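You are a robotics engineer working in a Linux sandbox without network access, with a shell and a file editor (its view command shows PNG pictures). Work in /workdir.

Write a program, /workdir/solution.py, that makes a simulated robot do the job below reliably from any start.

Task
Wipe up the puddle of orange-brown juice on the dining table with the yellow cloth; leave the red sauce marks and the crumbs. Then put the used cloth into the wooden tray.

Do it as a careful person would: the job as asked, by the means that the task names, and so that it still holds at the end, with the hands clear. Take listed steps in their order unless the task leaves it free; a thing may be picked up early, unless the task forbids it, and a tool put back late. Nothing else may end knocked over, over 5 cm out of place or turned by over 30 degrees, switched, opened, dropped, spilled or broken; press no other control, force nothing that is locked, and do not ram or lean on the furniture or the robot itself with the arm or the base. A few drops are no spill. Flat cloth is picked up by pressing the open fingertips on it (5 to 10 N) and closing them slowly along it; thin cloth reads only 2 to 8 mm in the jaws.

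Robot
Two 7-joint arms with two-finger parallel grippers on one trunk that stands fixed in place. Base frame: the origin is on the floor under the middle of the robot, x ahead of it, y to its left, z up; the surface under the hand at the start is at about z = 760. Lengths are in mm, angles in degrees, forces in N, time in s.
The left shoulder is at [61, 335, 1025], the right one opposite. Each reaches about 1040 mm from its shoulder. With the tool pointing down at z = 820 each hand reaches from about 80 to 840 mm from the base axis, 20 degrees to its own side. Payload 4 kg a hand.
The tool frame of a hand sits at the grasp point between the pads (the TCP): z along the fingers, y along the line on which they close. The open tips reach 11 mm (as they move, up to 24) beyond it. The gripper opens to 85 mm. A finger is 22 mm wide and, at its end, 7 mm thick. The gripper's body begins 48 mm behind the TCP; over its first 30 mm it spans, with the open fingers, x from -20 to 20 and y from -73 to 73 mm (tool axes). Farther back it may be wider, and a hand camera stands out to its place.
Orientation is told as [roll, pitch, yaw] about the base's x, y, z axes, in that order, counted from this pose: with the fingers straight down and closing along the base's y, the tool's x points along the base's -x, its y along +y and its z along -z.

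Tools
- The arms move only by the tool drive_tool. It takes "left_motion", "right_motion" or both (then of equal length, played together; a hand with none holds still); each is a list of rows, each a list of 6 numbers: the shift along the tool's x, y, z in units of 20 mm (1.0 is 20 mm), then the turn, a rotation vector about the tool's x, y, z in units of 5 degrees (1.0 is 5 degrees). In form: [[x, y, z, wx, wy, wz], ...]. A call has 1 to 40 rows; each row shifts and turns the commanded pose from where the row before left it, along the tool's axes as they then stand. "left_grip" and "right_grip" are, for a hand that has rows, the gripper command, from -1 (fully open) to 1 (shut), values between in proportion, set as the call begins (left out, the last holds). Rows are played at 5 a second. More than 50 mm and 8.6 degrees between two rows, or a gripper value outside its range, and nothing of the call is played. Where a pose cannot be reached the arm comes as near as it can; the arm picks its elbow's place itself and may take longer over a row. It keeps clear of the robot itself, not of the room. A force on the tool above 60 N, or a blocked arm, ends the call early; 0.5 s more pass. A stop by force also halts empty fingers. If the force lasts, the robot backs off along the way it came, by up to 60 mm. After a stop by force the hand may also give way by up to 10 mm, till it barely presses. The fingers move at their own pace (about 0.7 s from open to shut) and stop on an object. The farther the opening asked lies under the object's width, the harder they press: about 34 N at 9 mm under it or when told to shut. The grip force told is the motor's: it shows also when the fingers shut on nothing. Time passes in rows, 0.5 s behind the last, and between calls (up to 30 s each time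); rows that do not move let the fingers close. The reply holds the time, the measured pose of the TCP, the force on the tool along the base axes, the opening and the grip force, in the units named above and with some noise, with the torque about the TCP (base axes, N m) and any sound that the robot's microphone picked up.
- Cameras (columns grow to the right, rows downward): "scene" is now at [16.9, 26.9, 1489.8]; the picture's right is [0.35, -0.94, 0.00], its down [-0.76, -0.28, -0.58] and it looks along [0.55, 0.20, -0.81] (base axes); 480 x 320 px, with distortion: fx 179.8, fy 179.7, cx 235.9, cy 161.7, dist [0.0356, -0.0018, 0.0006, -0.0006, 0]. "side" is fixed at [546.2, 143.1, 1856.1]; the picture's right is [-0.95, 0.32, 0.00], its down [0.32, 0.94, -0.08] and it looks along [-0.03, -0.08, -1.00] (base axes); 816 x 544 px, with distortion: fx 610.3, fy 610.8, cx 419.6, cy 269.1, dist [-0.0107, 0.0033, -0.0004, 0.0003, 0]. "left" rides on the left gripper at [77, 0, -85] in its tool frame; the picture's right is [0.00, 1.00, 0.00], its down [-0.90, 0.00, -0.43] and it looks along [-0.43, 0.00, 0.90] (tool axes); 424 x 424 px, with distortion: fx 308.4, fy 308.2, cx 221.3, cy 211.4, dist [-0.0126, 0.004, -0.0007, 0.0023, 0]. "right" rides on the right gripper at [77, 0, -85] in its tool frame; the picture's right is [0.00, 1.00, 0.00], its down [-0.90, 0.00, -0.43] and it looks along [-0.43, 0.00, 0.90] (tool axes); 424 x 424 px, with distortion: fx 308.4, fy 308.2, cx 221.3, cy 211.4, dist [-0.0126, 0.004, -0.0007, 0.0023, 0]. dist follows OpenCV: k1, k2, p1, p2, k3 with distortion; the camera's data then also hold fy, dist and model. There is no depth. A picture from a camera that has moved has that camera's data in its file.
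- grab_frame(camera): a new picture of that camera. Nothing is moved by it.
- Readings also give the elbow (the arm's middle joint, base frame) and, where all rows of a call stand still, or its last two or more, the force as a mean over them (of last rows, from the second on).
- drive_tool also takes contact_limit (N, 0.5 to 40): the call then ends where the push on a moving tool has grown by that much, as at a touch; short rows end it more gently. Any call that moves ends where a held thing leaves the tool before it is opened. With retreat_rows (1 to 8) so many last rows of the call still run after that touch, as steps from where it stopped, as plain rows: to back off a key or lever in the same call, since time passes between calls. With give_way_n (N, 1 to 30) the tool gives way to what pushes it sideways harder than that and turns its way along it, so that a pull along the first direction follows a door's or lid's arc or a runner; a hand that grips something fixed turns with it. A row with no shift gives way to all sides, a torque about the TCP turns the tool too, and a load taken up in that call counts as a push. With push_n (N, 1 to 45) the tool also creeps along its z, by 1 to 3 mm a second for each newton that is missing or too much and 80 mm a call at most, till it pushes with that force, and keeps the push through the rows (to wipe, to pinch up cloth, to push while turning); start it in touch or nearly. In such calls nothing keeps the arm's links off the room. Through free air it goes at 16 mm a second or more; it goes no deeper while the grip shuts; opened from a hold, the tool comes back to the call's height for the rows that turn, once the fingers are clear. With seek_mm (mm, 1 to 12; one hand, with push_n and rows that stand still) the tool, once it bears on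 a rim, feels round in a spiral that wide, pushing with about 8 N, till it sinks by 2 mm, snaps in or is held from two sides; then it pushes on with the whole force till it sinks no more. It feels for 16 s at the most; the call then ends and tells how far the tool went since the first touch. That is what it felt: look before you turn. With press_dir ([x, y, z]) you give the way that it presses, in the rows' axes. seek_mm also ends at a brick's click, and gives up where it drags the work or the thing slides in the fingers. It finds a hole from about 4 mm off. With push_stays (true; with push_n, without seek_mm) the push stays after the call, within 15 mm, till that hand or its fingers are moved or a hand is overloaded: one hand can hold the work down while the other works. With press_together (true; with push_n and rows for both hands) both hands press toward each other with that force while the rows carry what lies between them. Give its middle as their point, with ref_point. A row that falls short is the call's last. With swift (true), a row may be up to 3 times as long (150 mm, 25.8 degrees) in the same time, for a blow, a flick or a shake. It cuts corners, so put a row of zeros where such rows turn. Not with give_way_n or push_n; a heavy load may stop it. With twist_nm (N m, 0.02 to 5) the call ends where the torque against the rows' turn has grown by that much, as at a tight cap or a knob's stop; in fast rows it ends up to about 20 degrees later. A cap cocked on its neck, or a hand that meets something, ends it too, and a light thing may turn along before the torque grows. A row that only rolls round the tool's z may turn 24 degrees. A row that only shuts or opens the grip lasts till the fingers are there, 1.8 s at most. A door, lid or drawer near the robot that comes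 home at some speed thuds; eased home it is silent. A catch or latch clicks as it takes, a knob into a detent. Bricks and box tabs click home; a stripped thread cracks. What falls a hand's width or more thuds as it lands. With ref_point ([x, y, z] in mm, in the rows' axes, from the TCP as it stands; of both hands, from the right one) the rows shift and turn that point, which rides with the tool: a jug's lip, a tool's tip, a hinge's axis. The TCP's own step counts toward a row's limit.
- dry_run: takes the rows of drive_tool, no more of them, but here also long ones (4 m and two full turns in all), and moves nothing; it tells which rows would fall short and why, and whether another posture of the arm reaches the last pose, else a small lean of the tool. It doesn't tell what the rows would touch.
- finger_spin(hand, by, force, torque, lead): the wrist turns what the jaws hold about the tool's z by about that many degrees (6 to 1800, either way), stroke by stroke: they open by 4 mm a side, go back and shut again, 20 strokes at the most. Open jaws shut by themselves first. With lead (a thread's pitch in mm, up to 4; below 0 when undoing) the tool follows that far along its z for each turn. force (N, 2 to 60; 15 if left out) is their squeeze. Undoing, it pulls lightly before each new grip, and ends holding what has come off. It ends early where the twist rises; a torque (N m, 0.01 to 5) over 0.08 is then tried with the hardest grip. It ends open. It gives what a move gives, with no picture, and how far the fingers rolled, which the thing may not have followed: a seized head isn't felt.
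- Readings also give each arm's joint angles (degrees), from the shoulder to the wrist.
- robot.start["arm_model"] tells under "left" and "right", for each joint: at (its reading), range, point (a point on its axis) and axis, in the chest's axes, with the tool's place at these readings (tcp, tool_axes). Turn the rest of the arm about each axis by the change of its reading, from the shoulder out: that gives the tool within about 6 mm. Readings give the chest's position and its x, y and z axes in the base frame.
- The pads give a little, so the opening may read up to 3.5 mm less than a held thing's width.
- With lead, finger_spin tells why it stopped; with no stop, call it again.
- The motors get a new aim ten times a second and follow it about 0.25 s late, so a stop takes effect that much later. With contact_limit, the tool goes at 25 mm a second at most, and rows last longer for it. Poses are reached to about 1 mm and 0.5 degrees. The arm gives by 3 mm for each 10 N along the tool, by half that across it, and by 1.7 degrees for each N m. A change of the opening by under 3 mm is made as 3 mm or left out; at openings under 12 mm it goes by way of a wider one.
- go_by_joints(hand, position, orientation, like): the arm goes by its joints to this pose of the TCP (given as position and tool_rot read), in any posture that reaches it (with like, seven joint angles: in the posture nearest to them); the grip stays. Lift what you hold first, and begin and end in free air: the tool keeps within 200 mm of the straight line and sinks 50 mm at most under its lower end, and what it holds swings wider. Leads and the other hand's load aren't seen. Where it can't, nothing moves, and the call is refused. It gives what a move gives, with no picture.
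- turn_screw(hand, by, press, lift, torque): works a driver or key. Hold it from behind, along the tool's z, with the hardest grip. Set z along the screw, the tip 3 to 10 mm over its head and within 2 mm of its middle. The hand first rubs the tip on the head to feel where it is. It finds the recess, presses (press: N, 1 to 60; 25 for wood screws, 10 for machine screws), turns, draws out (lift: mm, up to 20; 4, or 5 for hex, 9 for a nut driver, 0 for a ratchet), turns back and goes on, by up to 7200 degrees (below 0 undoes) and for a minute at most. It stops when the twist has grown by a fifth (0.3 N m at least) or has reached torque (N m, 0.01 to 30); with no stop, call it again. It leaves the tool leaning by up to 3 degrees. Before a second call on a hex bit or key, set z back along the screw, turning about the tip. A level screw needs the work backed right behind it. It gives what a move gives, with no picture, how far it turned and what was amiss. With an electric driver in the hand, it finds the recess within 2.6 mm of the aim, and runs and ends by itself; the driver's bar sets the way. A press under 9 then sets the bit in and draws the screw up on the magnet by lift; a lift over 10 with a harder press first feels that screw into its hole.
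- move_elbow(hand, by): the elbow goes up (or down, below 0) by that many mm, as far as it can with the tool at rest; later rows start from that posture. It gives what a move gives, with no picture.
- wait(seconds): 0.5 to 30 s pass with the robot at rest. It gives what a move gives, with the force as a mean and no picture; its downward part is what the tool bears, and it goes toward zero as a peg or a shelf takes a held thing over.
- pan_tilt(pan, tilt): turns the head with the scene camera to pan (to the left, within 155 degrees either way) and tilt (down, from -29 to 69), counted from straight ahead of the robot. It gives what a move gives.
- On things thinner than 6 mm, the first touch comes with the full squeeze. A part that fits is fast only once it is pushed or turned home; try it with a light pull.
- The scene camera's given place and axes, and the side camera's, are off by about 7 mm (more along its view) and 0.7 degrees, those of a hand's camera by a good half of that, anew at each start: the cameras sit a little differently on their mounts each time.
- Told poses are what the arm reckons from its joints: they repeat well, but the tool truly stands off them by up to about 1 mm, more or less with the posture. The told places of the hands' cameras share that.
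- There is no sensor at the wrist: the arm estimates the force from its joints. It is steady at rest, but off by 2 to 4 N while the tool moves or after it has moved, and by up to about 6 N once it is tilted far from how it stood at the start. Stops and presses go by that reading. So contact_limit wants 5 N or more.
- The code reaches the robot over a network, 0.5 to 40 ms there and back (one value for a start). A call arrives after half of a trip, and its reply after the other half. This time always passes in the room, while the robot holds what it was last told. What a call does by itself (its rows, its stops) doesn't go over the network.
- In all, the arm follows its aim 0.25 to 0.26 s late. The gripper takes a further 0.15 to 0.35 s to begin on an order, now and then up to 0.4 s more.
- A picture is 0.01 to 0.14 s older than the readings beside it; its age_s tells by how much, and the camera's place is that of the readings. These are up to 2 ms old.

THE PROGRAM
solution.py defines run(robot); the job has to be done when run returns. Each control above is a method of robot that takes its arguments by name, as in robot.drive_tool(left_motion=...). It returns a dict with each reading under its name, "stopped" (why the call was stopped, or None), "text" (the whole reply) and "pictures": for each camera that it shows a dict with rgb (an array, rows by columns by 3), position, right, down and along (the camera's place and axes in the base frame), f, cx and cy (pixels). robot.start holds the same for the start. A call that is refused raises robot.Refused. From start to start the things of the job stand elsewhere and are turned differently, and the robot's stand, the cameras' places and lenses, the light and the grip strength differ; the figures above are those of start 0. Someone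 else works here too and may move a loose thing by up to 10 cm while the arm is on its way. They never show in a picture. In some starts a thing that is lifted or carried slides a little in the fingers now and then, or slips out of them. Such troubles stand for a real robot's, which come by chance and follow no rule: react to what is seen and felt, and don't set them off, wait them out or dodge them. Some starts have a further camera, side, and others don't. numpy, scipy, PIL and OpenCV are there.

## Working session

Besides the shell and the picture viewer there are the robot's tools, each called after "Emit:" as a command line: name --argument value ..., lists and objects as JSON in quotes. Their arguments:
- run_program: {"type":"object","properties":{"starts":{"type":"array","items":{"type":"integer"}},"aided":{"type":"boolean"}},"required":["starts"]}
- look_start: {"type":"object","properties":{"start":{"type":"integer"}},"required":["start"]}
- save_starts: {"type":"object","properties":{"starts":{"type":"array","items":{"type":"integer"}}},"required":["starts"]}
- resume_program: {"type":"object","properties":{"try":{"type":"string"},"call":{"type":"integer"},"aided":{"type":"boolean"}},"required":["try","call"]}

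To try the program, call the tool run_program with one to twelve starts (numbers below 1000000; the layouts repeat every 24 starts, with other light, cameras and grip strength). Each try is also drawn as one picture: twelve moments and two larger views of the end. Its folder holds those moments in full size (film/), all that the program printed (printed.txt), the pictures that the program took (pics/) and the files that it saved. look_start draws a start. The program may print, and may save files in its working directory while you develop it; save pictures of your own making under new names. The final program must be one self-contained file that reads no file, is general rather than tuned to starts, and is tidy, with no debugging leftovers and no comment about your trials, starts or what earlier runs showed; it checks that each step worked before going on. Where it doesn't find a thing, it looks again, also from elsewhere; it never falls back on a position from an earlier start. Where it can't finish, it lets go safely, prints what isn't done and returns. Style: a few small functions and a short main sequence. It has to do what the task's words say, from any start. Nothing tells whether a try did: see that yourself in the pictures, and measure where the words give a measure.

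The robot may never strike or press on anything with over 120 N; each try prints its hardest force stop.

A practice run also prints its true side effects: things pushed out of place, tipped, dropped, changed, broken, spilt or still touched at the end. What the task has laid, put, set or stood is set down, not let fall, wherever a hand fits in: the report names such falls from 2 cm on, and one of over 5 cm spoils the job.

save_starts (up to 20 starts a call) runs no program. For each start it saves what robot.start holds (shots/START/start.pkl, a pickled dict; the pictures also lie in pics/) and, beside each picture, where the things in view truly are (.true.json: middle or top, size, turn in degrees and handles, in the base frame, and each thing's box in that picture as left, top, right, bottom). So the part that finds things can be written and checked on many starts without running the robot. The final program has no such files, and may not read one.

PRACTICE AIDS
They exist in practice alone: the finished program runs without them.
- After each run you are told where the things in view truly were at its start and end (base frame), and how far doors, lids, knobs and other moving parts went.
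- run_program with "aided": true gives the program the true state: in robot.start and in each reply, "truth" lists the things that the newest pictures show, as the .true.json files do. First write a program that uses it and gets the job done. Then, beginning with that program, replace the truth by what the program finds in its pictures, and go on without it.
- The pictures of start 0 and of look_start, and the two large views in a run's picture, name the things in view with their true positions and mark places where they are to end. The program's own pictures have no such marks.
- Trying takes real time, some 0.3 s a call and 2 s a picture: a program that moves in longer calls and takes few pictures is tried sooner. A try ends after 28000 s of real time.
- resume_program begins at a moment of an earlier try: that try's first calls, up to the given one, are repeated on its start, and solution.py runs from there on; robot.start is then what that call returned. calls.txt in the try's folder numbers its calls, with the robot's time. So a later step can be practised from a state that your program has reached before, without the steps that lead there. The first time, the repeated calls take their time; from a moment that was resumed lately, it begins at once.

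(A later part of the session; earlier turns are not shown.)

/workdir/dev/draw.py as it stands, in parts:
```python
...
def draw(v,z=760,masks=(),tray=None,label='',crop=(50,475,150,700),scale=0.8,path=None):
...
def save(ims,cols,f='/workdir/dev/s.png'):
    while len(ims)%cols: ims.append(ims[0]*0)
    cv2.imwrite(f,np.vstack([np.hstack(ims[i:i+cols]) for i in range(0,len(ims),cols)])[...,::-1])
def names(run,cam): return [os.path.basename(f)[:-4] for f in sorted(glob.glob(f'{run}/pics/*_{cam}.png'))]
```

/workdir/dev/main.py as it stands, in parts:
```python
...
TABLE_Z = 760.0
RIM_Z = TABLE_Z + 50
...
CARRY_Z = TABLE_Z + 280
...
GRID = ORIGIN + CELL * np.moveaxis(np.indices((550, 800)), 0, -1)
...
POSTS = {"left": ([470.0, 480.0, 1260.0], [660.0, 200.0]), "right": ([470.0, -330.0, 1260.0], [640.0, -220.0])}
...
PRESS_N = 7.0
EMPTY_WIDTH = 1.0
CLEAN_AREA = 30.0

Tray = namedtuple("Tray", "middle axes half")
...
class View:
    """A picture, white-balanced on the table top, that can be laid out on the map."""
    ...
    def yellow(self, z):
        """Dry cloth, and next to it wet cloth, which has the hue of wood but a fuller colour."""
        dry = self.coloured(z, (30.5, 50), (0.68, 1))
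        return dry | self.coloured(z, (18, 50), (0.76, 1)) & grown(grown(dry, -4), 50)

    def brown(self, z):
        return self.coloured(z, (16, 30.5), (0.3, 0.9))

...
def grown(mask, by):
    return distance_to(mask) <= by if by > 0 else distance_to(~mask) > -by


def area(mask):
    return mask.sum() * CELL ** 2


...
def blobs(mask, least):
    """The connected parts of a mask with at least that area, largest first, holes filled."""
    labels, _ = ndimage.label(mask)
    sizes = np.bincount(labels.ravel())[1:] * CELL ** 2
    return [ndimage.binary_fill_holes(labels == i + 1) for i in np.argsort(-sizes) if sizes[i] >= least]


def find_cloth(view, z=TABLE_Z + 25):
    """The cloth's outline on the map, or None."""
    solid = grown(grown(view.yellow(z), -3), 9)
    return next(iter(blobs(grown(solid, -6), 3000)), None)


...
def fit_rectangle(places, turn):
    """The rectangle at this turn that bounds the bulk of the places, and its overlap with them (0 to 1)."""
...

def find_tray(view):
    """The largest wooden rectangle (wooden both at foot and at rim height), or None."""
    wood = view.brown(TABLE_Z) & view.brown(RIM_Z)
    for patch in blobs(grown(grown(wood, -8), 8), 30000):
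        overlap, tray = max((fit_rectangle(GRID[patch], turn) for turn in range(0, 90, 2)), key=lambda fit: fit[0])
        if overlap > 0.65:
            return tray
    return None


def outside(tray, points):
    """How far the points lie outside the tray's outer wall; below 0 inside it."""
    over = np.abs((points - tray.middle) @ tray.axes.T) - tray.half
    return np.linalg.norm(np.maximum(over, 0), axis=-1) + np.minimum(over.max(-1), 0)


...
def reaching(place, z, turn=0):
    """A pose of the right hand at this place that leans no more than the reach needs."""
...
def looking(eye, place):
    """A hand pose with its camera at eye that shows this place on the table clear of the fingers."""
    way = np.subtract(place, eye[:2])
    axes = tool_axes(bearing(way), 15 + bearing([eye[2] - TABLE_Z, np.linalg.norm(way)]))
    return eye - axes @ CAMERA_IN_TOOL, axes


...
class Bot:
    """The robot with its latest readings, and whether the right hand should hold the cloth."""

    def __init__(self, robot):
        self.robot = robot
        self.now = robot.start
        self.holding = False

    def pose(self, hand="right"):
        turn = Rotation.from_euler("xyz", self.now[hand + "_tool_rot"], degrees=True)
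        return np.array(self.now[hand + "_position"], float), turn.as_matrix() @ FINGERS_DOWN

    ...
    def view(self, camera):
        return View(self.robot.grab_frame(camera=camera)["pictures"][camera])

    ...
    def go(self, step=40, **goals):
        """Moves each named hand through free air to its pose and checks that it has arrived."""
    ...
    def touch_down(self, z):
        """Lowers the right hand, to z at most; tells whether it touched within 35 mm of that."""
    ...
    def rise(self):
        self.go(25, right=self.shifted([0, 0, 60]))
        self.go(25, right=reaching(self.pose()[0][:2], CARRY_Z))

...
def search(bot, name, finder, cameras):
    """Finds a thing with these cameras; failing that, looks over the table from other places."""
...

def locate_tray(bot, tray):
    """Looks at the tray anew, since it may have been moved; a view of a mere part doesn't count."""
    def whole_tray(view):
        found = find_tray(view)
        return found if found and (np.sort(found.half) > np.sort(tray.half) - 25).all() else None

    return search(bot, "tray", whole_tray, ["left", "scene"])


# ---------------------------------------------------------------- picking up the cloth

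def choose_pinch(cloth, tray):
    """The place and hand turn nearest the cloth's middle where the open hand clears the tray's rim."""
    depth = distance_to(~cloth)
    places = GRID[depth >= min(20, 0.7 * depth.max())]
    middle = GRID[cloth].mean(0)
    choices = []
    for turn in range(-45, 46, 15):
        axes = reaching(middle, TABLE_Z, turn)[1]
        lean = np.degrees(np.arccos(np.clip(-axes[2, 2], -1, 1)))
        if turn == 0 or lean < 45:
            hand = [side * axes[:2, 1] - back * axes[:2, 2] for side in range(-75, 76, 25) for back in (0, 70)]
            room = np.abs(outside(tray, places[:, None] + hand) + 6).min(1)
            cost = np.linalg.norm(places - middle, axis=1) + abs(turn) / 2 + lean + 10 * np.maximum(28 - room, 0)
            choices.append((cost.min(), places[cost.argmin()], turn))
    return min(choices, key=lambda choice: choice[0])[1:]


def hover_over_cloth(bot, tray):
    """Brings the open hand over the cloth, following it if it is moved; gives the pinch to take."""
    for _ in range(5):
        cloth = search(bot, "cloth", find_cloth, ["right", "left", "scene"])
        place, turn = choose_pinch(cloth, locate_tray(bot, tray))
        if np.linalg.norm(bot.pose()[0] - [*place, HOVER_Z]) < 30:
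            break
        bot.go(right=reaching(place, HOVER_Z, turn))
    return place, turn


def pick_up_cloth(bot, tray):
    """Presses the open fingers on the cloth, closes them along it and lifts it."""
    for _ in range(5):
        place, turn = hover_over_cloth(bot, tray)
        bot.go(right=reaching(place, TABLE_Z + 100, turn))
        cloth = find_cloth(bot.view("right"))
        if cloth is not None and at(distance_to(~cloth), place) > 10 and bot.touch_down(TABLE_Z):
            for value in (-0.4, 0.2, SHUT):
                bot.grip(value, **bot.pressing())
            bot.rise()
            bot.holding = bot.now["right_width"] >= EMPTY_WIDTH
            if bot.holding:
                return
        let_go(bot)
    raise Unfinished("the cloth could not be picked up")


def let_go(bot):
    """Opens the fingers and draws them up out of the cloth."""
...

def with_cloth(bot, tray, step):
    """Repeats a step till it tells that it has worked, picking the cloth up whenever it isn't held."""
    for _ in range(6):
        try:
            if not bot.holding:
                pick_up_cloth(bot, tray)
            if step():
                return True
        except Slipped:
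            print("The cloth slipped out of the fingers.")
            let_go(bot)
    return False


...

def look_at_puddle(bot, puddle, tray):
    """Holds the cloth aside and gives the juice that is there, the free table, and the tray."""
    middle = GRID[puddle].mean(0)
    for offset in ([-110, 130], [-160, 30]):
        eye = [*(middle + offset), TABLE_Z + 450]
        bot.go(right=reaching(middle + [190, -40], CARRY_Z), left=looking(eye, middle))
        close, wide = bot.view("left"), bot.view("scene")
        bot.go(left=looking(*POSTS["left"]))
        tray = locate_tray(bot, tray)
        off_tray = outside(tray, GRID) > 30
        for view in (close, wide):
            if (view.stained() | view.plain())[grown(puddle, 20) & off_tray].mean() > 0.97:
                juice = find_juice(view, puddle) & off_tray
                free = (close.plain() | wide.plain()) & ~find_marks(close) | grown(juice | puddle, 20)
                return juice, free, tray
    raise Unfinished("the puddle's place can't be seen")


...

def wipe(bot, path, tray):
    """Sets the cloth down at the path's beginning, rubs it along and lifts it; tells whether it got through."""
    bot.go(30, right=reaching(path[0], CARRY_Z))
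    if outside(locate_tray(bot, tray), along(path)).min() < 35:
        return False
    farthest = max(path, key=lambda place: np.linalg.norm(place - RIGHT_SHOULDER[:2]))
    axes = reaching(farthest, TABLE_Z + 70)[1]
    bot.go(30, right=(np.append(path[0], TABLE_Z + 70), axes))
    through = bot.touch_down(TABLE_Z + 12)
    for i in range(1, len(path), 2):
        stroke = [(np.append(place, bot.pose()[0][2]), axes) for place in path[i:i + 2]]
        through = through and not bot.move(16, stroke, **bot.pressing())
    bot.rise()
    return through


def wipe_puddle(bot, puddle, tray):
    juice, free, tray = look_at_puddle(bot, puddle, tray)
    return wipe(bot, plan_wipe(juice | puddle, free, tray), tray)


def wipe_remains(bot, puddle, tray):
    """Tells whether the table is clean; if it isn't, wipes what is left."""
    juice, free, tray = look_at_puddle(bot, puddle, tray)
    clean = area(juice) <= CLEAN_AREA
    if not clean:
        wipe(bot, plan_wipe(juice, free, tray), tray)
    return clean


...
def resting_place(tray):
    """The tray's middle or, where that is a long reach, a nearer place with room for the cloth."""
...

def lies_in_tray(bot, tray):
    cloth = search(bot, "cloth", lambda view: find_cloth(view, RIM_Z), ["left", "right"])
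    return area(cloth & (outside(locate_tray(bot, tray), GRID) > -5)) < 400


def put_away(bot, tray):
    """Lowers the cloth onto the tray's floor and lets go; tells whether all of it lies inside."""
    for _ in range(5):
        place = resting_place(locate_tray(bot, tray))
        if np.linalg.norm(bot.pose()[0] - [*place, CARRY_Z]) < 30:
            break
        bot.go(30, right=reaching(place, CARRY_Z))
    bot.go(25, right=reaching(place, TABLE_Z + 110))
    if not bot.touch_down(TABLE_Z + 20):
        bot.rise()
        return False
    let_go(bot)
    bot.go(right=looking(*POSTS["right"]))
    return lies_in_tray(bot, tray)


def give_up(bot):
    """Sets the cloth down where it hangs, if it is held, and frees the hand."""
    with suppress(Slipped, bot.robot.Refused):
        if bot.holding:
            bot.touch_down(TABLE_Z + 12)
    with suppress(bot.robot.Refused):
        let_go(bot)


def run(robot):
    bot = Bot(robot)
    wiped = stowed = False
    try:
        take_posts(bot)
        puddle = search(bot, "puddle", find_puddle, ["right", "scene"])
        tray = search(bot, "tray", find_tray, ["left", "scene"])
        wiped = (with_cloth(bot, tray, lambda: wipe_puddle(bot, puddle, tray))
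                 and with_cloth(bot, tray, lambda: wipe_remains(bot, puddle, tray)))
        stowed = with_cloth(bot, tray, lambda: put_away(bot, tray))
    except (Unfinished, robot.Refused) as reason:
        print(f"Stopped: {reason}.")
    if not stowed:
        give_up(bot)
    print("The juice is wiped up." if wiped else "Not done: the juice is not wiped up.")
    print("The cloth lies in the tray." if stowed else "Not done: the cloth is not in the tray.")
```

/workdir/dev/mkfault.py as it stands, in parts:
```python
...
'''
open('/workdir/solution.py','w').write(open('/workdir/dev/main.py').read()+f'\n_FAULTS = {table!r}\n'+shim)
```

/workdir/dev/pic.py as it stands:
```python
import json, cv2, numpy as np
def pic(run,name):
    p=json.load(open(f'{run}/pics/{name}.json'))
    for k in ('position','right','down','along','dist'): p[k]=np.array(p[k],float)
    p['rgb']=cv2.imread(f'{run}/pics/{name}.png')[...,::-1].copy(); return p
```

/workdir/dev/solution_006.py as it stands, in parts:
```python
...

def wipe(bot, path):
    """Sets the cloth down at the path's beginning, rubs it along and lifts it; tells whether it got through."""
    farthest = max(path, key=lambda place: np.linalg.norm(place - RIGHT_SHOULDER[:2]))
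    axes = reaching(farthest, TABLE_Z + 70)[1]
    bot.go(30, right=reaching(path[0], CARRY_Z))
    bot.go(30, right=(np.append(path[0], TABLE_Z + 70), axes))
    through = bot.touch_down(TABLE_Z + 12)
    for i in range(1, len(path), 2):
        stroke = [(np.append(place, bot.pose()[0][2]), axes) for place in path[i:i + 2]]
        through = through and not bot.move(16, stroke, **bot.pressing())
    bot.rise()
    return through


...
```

View /workdir/dev/s.png

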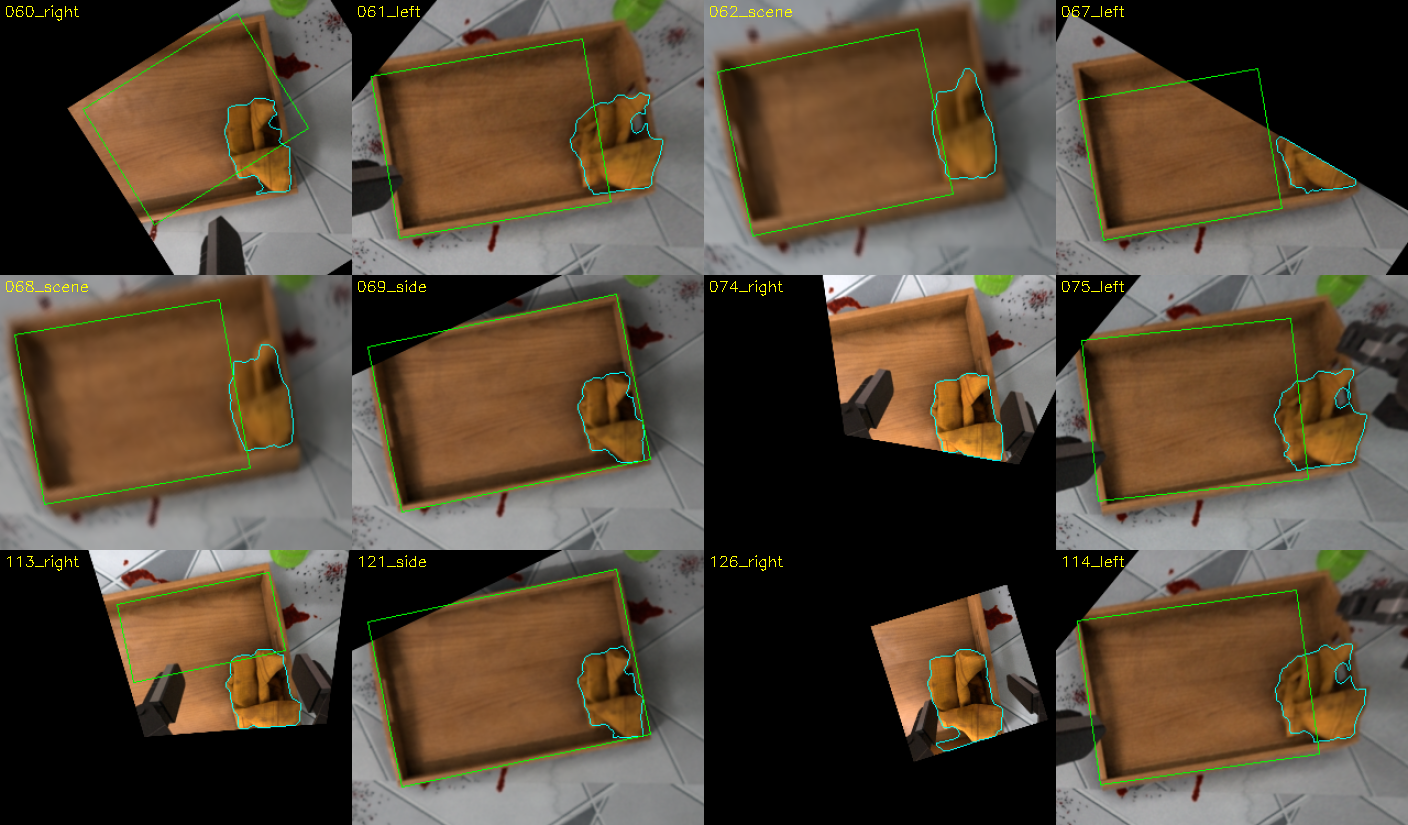

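```bash
cd /workdir && cp dev/main.py dev/main_008.py && python3 - <<'E'
p='dev/main.py'; s=open(p).read()
def sub(a,b,new):
    global s
    i=s.index(a); j=s.index(b,i) if b else len(s); s=s[:i]+new+s[j:]
s=s.replace("EMPTY_WIDTH = 1.0\n","EMPTY_WIDTH = 1.0\nTHICKEST_CLOTH = 13.0\n")
sub('def find_tray','def outside','''def find_tray(view, known=None):
    """The largest wooden rectangle (wooden both at foot and at rim height), or None.

    A known tray stays while no wood shows outside it, and only a view of all of it replaces it.
    """
    wood = view.brown(TABLE_Z) & view.brown(RIM_Z) & ~view.yellow(TABLE_Z + 25)
    for patch in blobs(grown(grown(wood, -8), 8), 30000):
        if known and area(patch) > 2 * known.half.prod() and area(patch & (outside(known, GRID) > 20)) < 1000:
            return known
        overlap, tray = max((fit_rectangle(GRID[patch], turn) for turn in range(0, 90, 2)), key=lambda fit: fit[0])
        if overlap > 0.65 and (not known or (np.sort(tray.half) > np.sort(known.half) - 25).all()):
            return tray
    return None


''')
s=s.replace('''    """The robot with its latest readings, and whether the right hand should hold the cloth."""''','''    """The robot with its latest readings, the tray as last seen, and whether it should hold the cloth."""''')
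s=s.replace("        self.now = robot.start\n","        self.now = robot.start\n        self.tray = None\n")
sub('def locate_tray','# ---------------------------------------------------------------- picking','''def locate_tray(bot):
    """Looks at the tray anew, since it may have been moved."""
    bot.tray = search(bot, "tray", lambda view: find_tray(view, bot.tray), ["left", "scene"])
    return bot.tray


''')
s=s.replace('''            room = np.abs(outside(tray, places[:, None] + hand) + 6).min(1)
''','''            off_wall = outside(tray, places[:, None] + hand) + 6
            room = np.maximum(off_wall.min(1), -off_wall.max(1))
''')
s=s.replace('where the open hand clears the tray\'s rim."""','where the open hand stays on one side of the tray\'s wall."""')
s=s.replace("range(-75, 76, 25)","(-75, 0, 75)")
s=s.replace('''            bot.rise()
            bot.holding = bot.now["right_width"] >= EMPTY_WIDTH
            if bot.holding:
                return
''','''            if bot.now["right_width"] < THICKEST_CLOTH:
                bot.rise()
                bot.holding = bot.now["right_width"] >= EMPTY_WIDTH
            if bot.holding:
                return
''')
for a,b in [('locate_tray(bot, tray)','locate_tray(bot)'),('hover_over_cloth(bot, tray)','hover_over_cloth(bot)'),('pick_up_cloth(bot, tray)','pick_up_cloth(bot)'),
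  ('with_cloth(bot, tray, step)','with_cloth(bot, step, *arguments)'),('if step():','if step(bot, *arguments):'),('look_at_puddle(bot, puddle, tray)','look_at_puddle(bot, puddle)'),
  ('juice, free, tray = look_at','juice, free = look_at'),('return juice, free, tray','return juice, free'),
  ('        tray = locate_tray(bot)\n        off_tray = outside(tray, GRID) > 30','        off_tray = outside(locate_tray(bot), GRID) > 30'),
  ('the juice that is there, the free table, and the tray.','the juice that is there and the free part of the table.'),
  ('def wipe(bot, path, tray)','def wipe(bot, path)'),('free, tray), tray)','free, bot.tray))'),
  ('wipe_puddle(bot, puddle, tray):','wipe_puddle(bot, puddle):'),('wipe_remains(bot, puddle, tray):','wipe_remains(bot, puddle):'),
  ('lies_in_tray(bot, tray)','lies_in_tray(bot)'),('def put_away(bot, tray)','def put_away(bot)')]:
    assert a in s,a; s=s.replace(a,b)
sub('def lies_in_tray','def give_up','''def lies_in_tray(bot):
    """Takes the hand away and looks whether all of the cloth lies inside the tray."""
    bot.go(right=looking(*POSTS["right"]))
    cloth = search(bot, "cloth", lambda view: find_cloth(view, RIM_Z), ["left", "right"])
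    return area(cloth & (outside(locate_tray(bot), GRID) > -5)) < 400


def put_away(bot):
    """Lowers the cloth onto the tray's floor and lets go; tells whether it then lies inside."""
    try:
        for _ in range(5):
            place = resting_place(locate_tray(bot))
            if np.linalg.norm(bot.pose()[0] - [*place, CARRY_Z]) < 30:
                break
            bot.go(30, right=reaching(place, CARRY_Z))
        bot.go(25, right=reaching(place, TABLE_Z + 110))
        if not bot.touch_down(TABLE_Z + 20):
            bot.rise()
            return False
    except Slipped:
        print("The cloth slipped out of the fingers.")
    let_go(bot)
    return lies_in_tray(bot)


''')
sub('        tray = search(bot, "tray", find_tray','    except (Unfinished','''        locate_tray(bot)
        wiped = with_cloth(bot, wipe_puddle, puddle) and with_cloth(bot, wipe_remains, puddle)
        stowed = with_cloth(bot, put_away)
''')
open(p,'w').write(s)
E
python3 -m pyflakes dev/main.py; grep -n "tray" dev/main.py | sed -n '1,200p' | grep -n "def \|locate" ; cat > dev/t11.py <<'E'
import sys,re; sys.path.insert(0,'/workdir/dev')
from draw import *
run='runs/008_start11'; ims=[]
t0=M.find_tray(M.View(pic(run,'006_left'))); print('first',t0.middle.round(),t0.half)
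for n in ['060_right','061_left','062_scene','067_left','068_scene','069_side','074_right','075_left','113_right','121_side','126_right','114_left']:
    v=M.View(pic(run,n)); t=M.find_tray(v,t0); c=M.find_cloth(v)
    print(n,t is t0 or t, c is not None and M.choose_pinch(c,t0))
# how often a known tray is kept, and how a shifted tray is followed
for run in sorted(glob.glob('runs/00[67]_*')):
    L=names(run,'left'); t0=M.find_tray(M.View(pic(run,L[1]))); out=''
    for n in L[2:]:
        p=pic(run,n)
        if p['position'][1]<300: continue
        t=M.find_tray(M.View(p),t0); out+='k' if t is t0 else '-' if t is None else '(%d)'%np.linalg.norm(t.middle-t0.middle)
    for d in ([30,0],[0,-40],[60,60]):
        t=M.find_tray(M.View(pic(run,L[2])),t0._replace(middle=t0.middle+d)); out+=' %d'%np.linalg.norm(t.middle-t0.middle)
    print(run[5:],t0.half,out)
E
python3 dev/t11.py
```

```text
2:182:def find_tray(view, known=None):
7:197:def outside(tray, points):
12:367:def locate_tray(bot):
16:375:def choose_pinch(cloth, tray):
19:397:        place, turn = choose_pinch(cloth, locate_tray(bot))
20:455:        off_tray = outside(locate_tray(bot), GRID) > 30
23:479:def plan_wipe(juice, free, tray):
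27:493:    if outside(locate_tray(bot), along(path)).min() < 35:
30:522:def resting_place(tray):
34:531:def lies_in_tray(bot):
36:535:    return area(cloth & (outside(locate_tray(bot), GRID) > -5)) < 400
38:542:            place = resting_place(locate_tray(bot))
40:571:        locate_tray(bot)
first [763. 290.] [150. 231.]
060_right True (array([748., 146.]), 45)
061_left True (array([748., 160.]), 30)
062_scene True (array([772., 144.]), -30)
067_left True (array([724., 146.]), -45)
068_scene None (array([768., 140.]), -30)
069_side True (array([766., 148.]), 45)
074_right None (array([764., 146.]), 45)
075_left True (array([748., 160.]), 30)
113_right None (array([764., 146.]), 45)
121_side True (array([768., 148.]), 45)
126_right None (array([764., 152.]), 45)
114_left True (array([748., 160.]), 30)
006_start77 [150. 231.] kkkkkkkk 0 0 0
006_start79 [237. 150.] kkkkkkkk 0 0 0
006_start80 [150. 234.] kkkkkkkk 0 0 0
006_start81 [237. 150.] kkkkkkkk 0 0 0
006_start82 [153. 234.] k(3)(3)kkkkk 1 1 1
006_start85 [153. 237.] kkkkkkkk 0 0 0
006_start86 [237. 153.] kkkkkkkk 0 0 0
006_start87 [237. 153.] kkkkkkkk 0 0 0
006_start88 [237. 153.] (1)(0)(2)kkkkk 1 1 1
006_start89 [237. 153.] kkkkkkkk 0 0 0
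006_start91 [237. 153.] kkkkkkkk 0 0 0
006_start92 [153. 237.] kkkkkkkk 0 0 0
007_start1 [237. 153.] kkkkkkkkkkkkk 0 0 0
007_start10 [150. 234.] (0)(8)kkkkkkkkkk 0 0 0
007_start11 [150. 231.] kkkkkkkkkkkk 2 2 2
007_start16 [240. 156.] (0)(0)(1)(1)(2)(2)kkkk(0)kk 0 0 0
007_start21 [153. 240.] kkkkkkkkkkk 2 2 2
007_start3 [237. 156.] kkkkkkkkkkkk 2 2 2
007_start4 [156. 234.] kkkkkkkkkkkk 30 2 2
007_start7 [237. 153.] kkkkkk(1)(0)k(0)kk 0 0 0
python3.13: No module named pyflakes
```

```bash
cd /workdir && cat > dev/faults.txt <<'E'
{11: [('put_away/go',1,0.72,0)],
 35: [('put_away/go',1,0.62,0)],
 27: [('put_away/go',1,0.76,0)],
 2: [('put_away/go',1,0.6,0)],
 17: [('put_away/go',1,1.0,0)],
 19: [('put_away/go',1,0.6,0)],
 20: [('put_away/go',1,0.65,0)],
 22: [('put_away/go',1,0.5,0)],
 23: [('put_away/go',1,0.55,0)],
 18: [('wipe_puddle/wipe/go',2,0.7,0),('wipe_remains/look_at_puddle/go',1,0.5,0)]}
E
python3 dev/mkfault.py && python3 -m py_compile solution.py
```

```text
(no output)
```

Emit:
run_program --starts '[11,35,27,2,17,19,20,22,23,18]' --aided true

```text
start 11: the program ran to its end; ended at 138 s after 77 calls; force stops 0; side effects: none; picture: runs/009_start11/film.png
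truly, at the start (base frame, mm): wiping cloth middle [733.0, -153.0, 777.0], its own corners [[769.0, -42.0, 761.0], [811.0, -165.0, 761.0], [695.0, -254.0, 761.0], [593.0, -118.0, 761.0]], 30% lying open; wooden tray middle [769.0, 294.0, 791.0], turned 100.0 degrees; sponge middle [630.0, -325.0, 776.0]
truly, at the end (base frame, mm): wiping cloth middle [777.0, 206.0, 789.0], its own corners [[749.0, 193.0, 771.0], [838.0, 208.0, 777.0], [803.0, 219.0, 770.0], [736.0, 163.0, 771.0]], 18% lying open; wooden tray middle [769.0, 294.0, 791.0], turned 100.0 degrees; sponge middle [630.0, -325.0, 776.0]
truly, parts that move: tomato ketchup bottle flip lid turns from 0 (shut) to 150 (open) degrees: -0 at the start, -0 to -0 on the way, -0 at the end; spray trigger turns from 0 (shut) to 20 (open) degrees: -0 at the start, -0 to -0 on the way, -0 at the end
EMULATED DROP ['put_away/go', 0, 0.72, 0] [744.0, 97.5, 1040.0] 0.0
The cloth slipped out of the fingers.
The juice is wiped up.
The cloth lies in the tray.

start 35: the program ran to its end; ended at 136 s after 74 calls; force stops 0; side effects: none; picture: runs/009_start35/film.png
truly, at the start (base frame, mm): wiping cloth middle [733.0, -153.0, 777.0], its own corners [[769.0, -42.0, 761.0], [811.0, -165.0, 761.0], [695.0, -254.0, 761.0], [593.0, -118.0, 761.0]], 30% lying open; wooden tray middle [769.0, 294.0, 791.0], turned 100.0 degrees; sponge middle [630.0, -325.0, 776.0]
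truly, at the end (base frame, mm): wiping cloth middle [813.0, 195.0, 792.0], its own corners [[814.0, 257.0, 770.0], [782.0, 171.0, 770.0], [818.0, 207.0, 779.0], [788.0, 249.0, 770.0]], 15% lying open; wooden tray middle [769.0, 294.0, 791.0], turned 100.0 degrees; sponge middle [630.0, -325.0, 776.0]
truly, parts that move: tomato ketchup bottle flip lid turns from 0 (shut) to 150 (open) degrees: -0 at the start, -0 to -0 on the way, -0 at the end; spray trigger turns from 0 (shut) to 20 (open) degrees: -0 at the start, -0 to -0 on the way, -0 at the end
EMULATED DROP ['put_away/go', 0, 0.62, 0] [728.2, 51.8, 1040.1] 0.0
The cloth slipped out of the fingers.
The juice is wiped up.
The cloth lies in the tray.

start 27: the program ran to its end; ended at 146 s after 74 calls; force stops 0; side effects: none; picture: runs/009_start27/film.png
truly, at the start (base frame, mm): wiping cloth middle [833.0, -203.0, 777.0], its own corners [[869.0, -92.0, 761.0], [911.0, -215.0, 761.0], [795.0, -304.0, 761.0], [693.0, -168.0, 761.0]], 30% lying open; wooden tray middle [778.0, 289.0, 791.0], turned 2.0 degrees
truly, at the end (base frame, mm): wiping cloth middle [724.0, 307.0, 789.0], its own corners [[715.0, 318.0, 770.0], [790.0, 274.0, 770.0], [740.0, 281.0, 776.0], [705.0, 285.0, 772.0]], 15% lying open; wooden tray middle [778.0, 289.0, 791.0], turned 2.0 degrees
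truly, parts that move: tomato ketchup bottle flip lid turns from 0 (shut) to 150 (open) degrees: -0 at the start, -0 to -0 on the way, -0 at the end; spray trigger turns from 0 (shut) to 20 (open) degrees: -0 at the start, -0 to -0 on the way, -0 at the end
EMULATED DROP ['put_away/go', 0, 0.76, 0] [731.6, 139.2, 1041.4] 0.0
The cloth slipped out of the fingers.
The juice is wiped up.
The cloth lies in the tray.

start 2: the program ran to its end; ended at 96 s after 49 calls; force stops 0; side effects: none; picture: runs/009_start2/film.png
truly, at the start (base frame, mm): wiping cloth middle [783.0, -153.0, 777.0], its own corners [[819.0, -42.0, 761.0], [861.0, -165.0, 761.0], [745.0, -254.0, 761.0], [643.0, -118.0, 761.0]], 30% lying open; wooden tray middle [717.0, 278.0, 791.0], turned -58.0 degrees; sponge middle [680.0, -325.0, 776.0]
truly, at the end (base frame, mm): wiping cloth middle [745.0, 109.0, 787.0], its own corners [[711.0, 93.0, 770.0], [777.0, 196.0, 773.0], [714.0, 117.0, 770.0], [668.0, 84.0, 782.0]], 19% lying open; wooden tray middle [717.0, 278.0, 791.0], turned -58.0 degrees; sponge middle [680.0, -325.0, 776.0]
truly, parts that move: tomato ketchup bottle flip lid turns from 0 (shut) to 150 (open) degrees: -0 at the start, -0 to -0 on the way, -0 at the end; spray trigger turns from 0 (shut) to 20 (open) degrees: -0 at the start, -0 to -0 on the way, -0 at the end
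EMULATED DROP ['put_away/go', 0, 0.6, 0] [720.4, 100.3, 1039.6] 0.0
The cloth slipped out of the fingers.
The juice is wiped up.
The cloth lies in the tray.

start 17: the program ran to its end; ended at 103 s after 49 calls; force stops 0; side effects: none; picture: runs/009_start17/film.png
truly, at the start (base frame, mm): wiping cloth middle [733.0, -253.0, 777.0], its own corners [[769.0, -142.0, 761.0], [811.0, -265.0, 761.0], [695.0, -354.0, 761.0], [593.0, -218.0, 761.0]], 30% lying open; wooden tray middle [602.0, 252.0, 791.0], turned -178.0 degrees; sponge middle [630.0, -425.0, 776.0]
truly, at the end (base frame, mm): wiping cloth middle [629.0, 264.0, 789.0], its own corners [[575.0, 262.0, 770.0], [636.0, 370.0, 781.0], [624.0, 274.0, 770.0], [578.0, 219.0, 770.0]], 17% lying open; wooden tray middle [602.0, 252.0, 791.0], turned -178.0 degrees; sponge middle [630.0, -425.0, 776.0]
truly, parts that move: tomato ketchup bottle flip lid turns from 0 (shut) to 150 (open) degrees: -0 at the start, -0 to -0 on the way, -0 at the end
EMULATED DROP ['put_away/go', 0, 1.0, 0] [607.6, 251.1, 1040.6] 0.0
The cloth slipped out of the fingers.
The juice is wiped up.
The cloth lies in the tray.

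start 19: the program ran to its end; ended at 133 s after 74 calls; force stops 0; side effects: none; picture: runs/009_start19/film.png
truly, at the start (base frame, mm): wiping cloth middle [783.0, -153.0, 777.0], its own corners [[819.0, -42.0, 761.0], [861.0, -165.0, 761.0], [745.0, -254.0, 761.0], [643.0, -118.0, 761.0]], 30% lying open; wooden tray middle [607.0, 197.0, 791.0], turned -180.0 degrees; sponge middle [680.0, -325.0, 776.0]
truly, at the end (base frame, mm): wiping cloth middle [623.0, 206.0, 791.0], its own corners [[628.0, 291.0, 778.0], [577.0, 146.0, 770.0], [660.0, 218.0, 772.0], [623.0, 231.0, 774.0]], 14% lying open; wooden tray middle [607.0, 197.0, 791.0], turned -180.0 degrees; sponge middle [680.0, -325.0, 776.0]
truly, parts that move: tomato ketchup bottle flip lid turns from 0 (shut) to 150 (open) degrees: -0 at the start, -0 to -0 on the way, -0 at the end; spray trigger turns from 0 (shut) to 20 (open) degrees: -0 at the start, -0 to -0 on the way, -0 at the end
EMULATED DROP ['put_away/go', 0, 0.6, 0] [659.7, 32.1, 1040.9] 0.0
The cloth slipped out of the fingers.
The juice is wiped up.
The cloth lies in the tray.

start 20: the program ran to its end; ended at 143 s after 74 calls; force stops 0; side effects: none; picture: runs/009_start20/film.png
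truly, at the start (base frame, mm): wiping cloth middle [733.0, -203.0, 777.0], its own corners [[769.0, -92.0, 761.0], [811.0, -215.0, 761.0], [695.0, -304.0, 761.0], [593.0, -168.0, 761.0]], 30% lying open; wooden tray middle [574.0, 237.0, 791.0], turned -20.0 degrees; sponge middle [630.0, -375.0, 776.0]
truly, at the end (base frame, mm): wiping cloth middle [603.0, 307.0, 794.0], its own corners [[576.0, 279.0, 770.0], [663.0, 298.0, 770.0], [624.0, 296.0, 772.0], [571.0, 256.0, 776.0]], 14% lying open; wooden tray middle [582.0, 271.0, 791.0], turned -18.0 degrees; sponge middle [630.0, -375.0, 776.0]
truly, parts that move: tomato ketchup bottle flip lid turns from 0 (shut) to 150 (open) degrees: -0 at the start, -0 to -0 on the way, -0 at the end; spray trigger turns from 0 (shut) to 20 (open) degrees: -0 at the start, -0 to -0 on the way, -0 at the end
EMULATED DROP ['put_away/go', 0, 0.65, 0] [612.0, 74.1, 1039.3] 0.0
The cloth slipped out of the fingers.
The juice is wiped up.
The cloth lies in the tray.

start 22: the program ran to its end; ended at 139 s after 74 calls; force stops 0; side effects: none; picture: runs/009_start22/film.png
truly, at the start (base frame, mm): wiping cloth middle [733.0, -153.0, 777.0], its own corners [[769.0, -42.0, 761.0], [811.0, -165.0, 761.0], [695.0, -254.0, 761.0], [593.0, -118.0, 761.0]], 30% lying open; wooden tray middle [637.0, 249.0, 791.0], turned -131.0 degrees; sponge middle [630.0, -325.0, 776.0]
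truly, at the end (base frame, mm): wiping cloth middle [643.0, 276.0, 790.0], its own corners [[616.0, 248.0, 775.0], [678.0, 270.0, 771.0], [623.0, 258.0, 775.0], [609.0, 226.0, 770.0]], 13% lying open; wooden tray middle [637.0, 249.0, 791.0], turned -131.0 degrees; sponge middle [630.0, -325.0, 776.0]
truly, parts that move: tomato ketchup bottle flip lid turns from 0 (shut) to 150 (open) degrees: -0 at the start, -0 to -0 on the way, -0 at the end; spray trigger turns from 0 (shut) to 20 (open) degrees: -0 at the start, -0 to -0 on the way, -0 at the end
EMULATED DROP ['put_away/go', 0, 0.5, 0] [651.3, 28.2, 1040.0] 0.0
The cloth slipped out of the fingers.
The juice is wiped up.
The cloth lies in the tray.

start 23: the program ran to its end; ended at 133 s after 74 calls; force stops 0; side effects: none; picture: runs/009_start23/film.png
truly, at the start (base frame, mm): wiping cloth middle [833.0, -203.0, 777.0], its own corners [[869.0, -92.0, 761.0], [911.0, -215.0, 761.0], [795.0, -304.0, 761.0], [693.0, -168.0, 761.0]], 30% lying open; wooden tray middle [669.0, 174.0, 791.0], turned 77.0 degrees; sponge middle [730.0, -375.0, 776.0]
truly, at the end (base frame, mm): wiping cloth middle [676.0, 163.0, 790.0], its own corners [[648.0, 163.0, 770.0], [772.0, 156.0, 772.0], [676.0, 179.0, 770.0], [625.0, 164.0, 770.0]], 15% lying open; wooden tray middle [669.0, 174.0, 791.0], turned 77.0 degrees
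truly, parts that move: tomato ketchup bottle flip lid turns from 0 (shut) to 150 (open) degrees: -0 at the start, -0 to -0 on the way, -0 at the end; spray trigger turns from 0 (shut) to 20 (open) degrees: -0 at the start, -0 to -0 on the way, -0 at the end
EMULATED DROP ['put_away/go', 0, 0.55, 0] [714.7, -8.9, 1040.5] 0.0
The cloth slipped out of the fingers.
The juice is wiped up.
The cloth lies in the tray.

start 18: the program ran to its end; ended at 177 s after 97 calls; force stops 0; side effects: none; picture: runs/009_start18/film.png
truly, at the start (base frame, mm): wiping cloth middle [833.0, -203.0, 777.0], its own corners [[869.0, -92.0, 761.0], [911.0, -215.0, 761.0], [795.0, -303.0, 761.0], [693.0, -168.0, 761.0]], 30% lying open; wooden tray middle [687.0, 177.0, 791.0], turned -105.0 degrees
truly, at the end (base frame, mm): wiping cloth middle [696.0, 175.0, 791.0], its own corners [[646.0, 176.0, 770.0], [737.0, 202.0, 772.0], [687.0, 180.0, 789.0], [640.0, 139.0, 781.0]], 15% lying open; wooden tray middle [687.0, 177.0, 791.0], turned -105.0 degrees
truly, parts that move: tomato ketchup bottle flip lid turns from 0 (shut) to 150 (open) degrees: -0 at the start, -0 to -0 on the way, -0 at the end; spray trigger turns from 0 (shut) to 20 (open) degrees: -0 at the start, -0 to -0 on the way, -0 at the end
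EMULATED DROP ['wipe_puddle/wipe/go', 0, 0.7, 0] [746.5, -201.8, 919.8] 0.0
The cloth slipped out of the fingers.
EMULATED DROP ['wipe_remains/look_at_puddle/go', 0, 0.5, 0] [776.8, -209.5, 1040.1] 0.0
The cloth slipped out of the fingers.
The juice is wiped up.
The cloth lies in the tray.
```

```bash
cd /workdir && sed -n '41,200p' runs/009_start20/log.txt | cut -c1-200; ls runs/009_start20/pics/*.png | xargs -n1 basename | tr '\n' ' '; cat > dev/t12.py <<'E'
import sys,re; sys.path.insert(0,'/workdir/dev')
from draw import *
ims=[]
for s in (20,11,35,27,19,22):
    run=f'runs/009_start{s}'; t0=M.find_tray(M.View(pic(run,names(run,'left')[1])))
    line=[l for l in open(run+'/log.txt') if 'pick_up_cloth/touch_down' in l][-1]; m=re.search(r'R\[(.*)\|(.*?)\]',line); P=np.array(m[1].split(),float); rot=np.array(m[2].split(),float)
    axes=M.Rotation.from_euler('xyz',rot,degrees=True).as_matrix()@M.FINGERS_DOWN
    print(s,P,rot)
    for n in names(run,'right')[-3:-1]:
        v=M.View(pic(run,n)); c=M.find_cloth(v); i,j=((P[:2]-M.ORIGIN)/2).astype(int)
        ims.append(draw(v,790,[(c,(0,255,255))],t0,f'{s} {n}',crop=(i-75,i+75,j-75,j+75),scale=2,path=np.array([P[:2]-42*axes[:2,1],P[:2]+42*axes[:2,1]])))
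save(ims,4)
E
python3 dev/t12.py
```

```text
#39 pic left put_away/locate_tray/search
#40 t86.3 put_away/go R[612 74 1039|-2 18 -146] F[0 0 2] w0.0 STOP emulated: the held thing left the tool
#41 t87.0 put_away/let_go R[612 74 1045|-2 18 -146] F[0 0 1] w0.0
#42 t89.8 put_away/let_go/grip R[612 74 1045|-2 18 -146] F[0 0 1] w85.1
#43 t91.5 put_away/let_go R[595 60 1132|-2 18 -146] F[-0 1 -0] w85.1
#44 t92.8 put_away/let_go R[595 60 1041|-0 8 -143] F[-0 1 1] w85.1
#45 t95.7 put_away/lies_in_tray/go R[460 -336 1146|0 37 -147] F[-1 0 2] w85.1
#46 pic left put_away/lies_in_tray/search
#47 pic left put_away/lies_in_tray/locate_tray/search
#48 pic right pick_up_cloth/hover_over_cloth/search
#49 pic left pick_up_cloth/hover_over_cloth/locate_tray/search
#50 t100.4 pick_up_cloth/hover_over_cloth/go R[600 44 949|-0 -0 -115] F[-1 -1 2] w85.1
#51 pic right pick_up_cloth/hover_over_cloth/search
#52 pic left pick_up_cloth/hover_over_cloth/locate_tray/search
#53 t102.5 pick_up_cloth/go R[614 38 861|-0 0 -116] F[-0 1 1] w85.1
#54 pic right pick_up_cloth
#55 t107.4 pick_up_cloth/touch_down R[615 38 773|-0 0 -116] F[0 1 3] w85.1 STOP touch
#56 t109.2 pick_up_cloth/grip R[614 40 781|-0 0 -116] F[-0 1 8] w60.2
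#57 t111.3 pick_up_cloth/grip R[615 40 786|-0 0 -116] F[-0 1 7] w32.6
#58 t117.4 pick_up_cloth/grip R[614 40 787|-0 0 -116] F[-1 0 8] w6.4
#59 t118.5 pick_up_cloth/rise/go R[614 38 841|-0 0 -116] F[-0 0 -1] w6.1
#60 t121.1 pick_up_cloth/rise/go R[613 39 1041|0 10 -146] F[0 1 1] w4.8
#61 pic left put_away/locate_tray/search
#62 t124.2 put_away/go R[584 278 1041|0 32 -131] F[0 1 1] w4.8
#63 pic left put_away/locate_tray/search
#64 t126.7 put_away/go R[584 278 870|-0 24 -130] F[-1 -0 1] w4.8
#65 t130.7 put_away/touch_down R[585 280 799|-0 24 -130] F[1 1 3] w4.8 STOP touch
#66 t131.4 put_away/let_go R[584 279 805|-0 24 -130] F[0 1 1] w4.8
#67 t134.2 put_away/let_go/grip R[584 279 806|-0 24 -130] F[0 1 0] w85.1
#68 t135.9 put_away/let_go R[566 257 889|-0 24 -130] F[0 2 2] w85.1
#69 t137.8 put_away/let_go R[565 257 1040|0 28 -130] F[0 1 0] w85.1
#70 t142.3 put_away/lies_in_tray/go R[463 -334 1145|0 37 -147] F[-0 1 2] w85.1
#71 pic left put_away/lies_in_tray/search
#72 pic left put_away/lies_in_tray/locate_tray/search
000_left.png 000_right.png 000_scene.png 000_side.png 005_right.png 006_left.png 007_right.png 008_left.png 011_right.png 012_left.png 014_right.png 025_left.png 026_scene.png 028_left.png 031_left.png 045_left.png 046_scene.png 048_left.png 049_left.png 062_left.png 063_left.png 064_right.png 065_left.png 067_right.png 068_left.png 071_right.png 080_left.png 083_left.png 093_left.png 094_left.png 20 [615.  38. 773.] [  -0.    0. -116.]
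11 [766. 158. 788.] [   0.   40. -175.]
35 [704.  11. 773.] [  -0.   14. -107.]
27 [730.  94. 775.] [  -0.   26. -117.]
19 [686.   6. 777.] [   0.    8. -106.]
22 [686.  -1. 776.] [ -0.   8. 163.]
```

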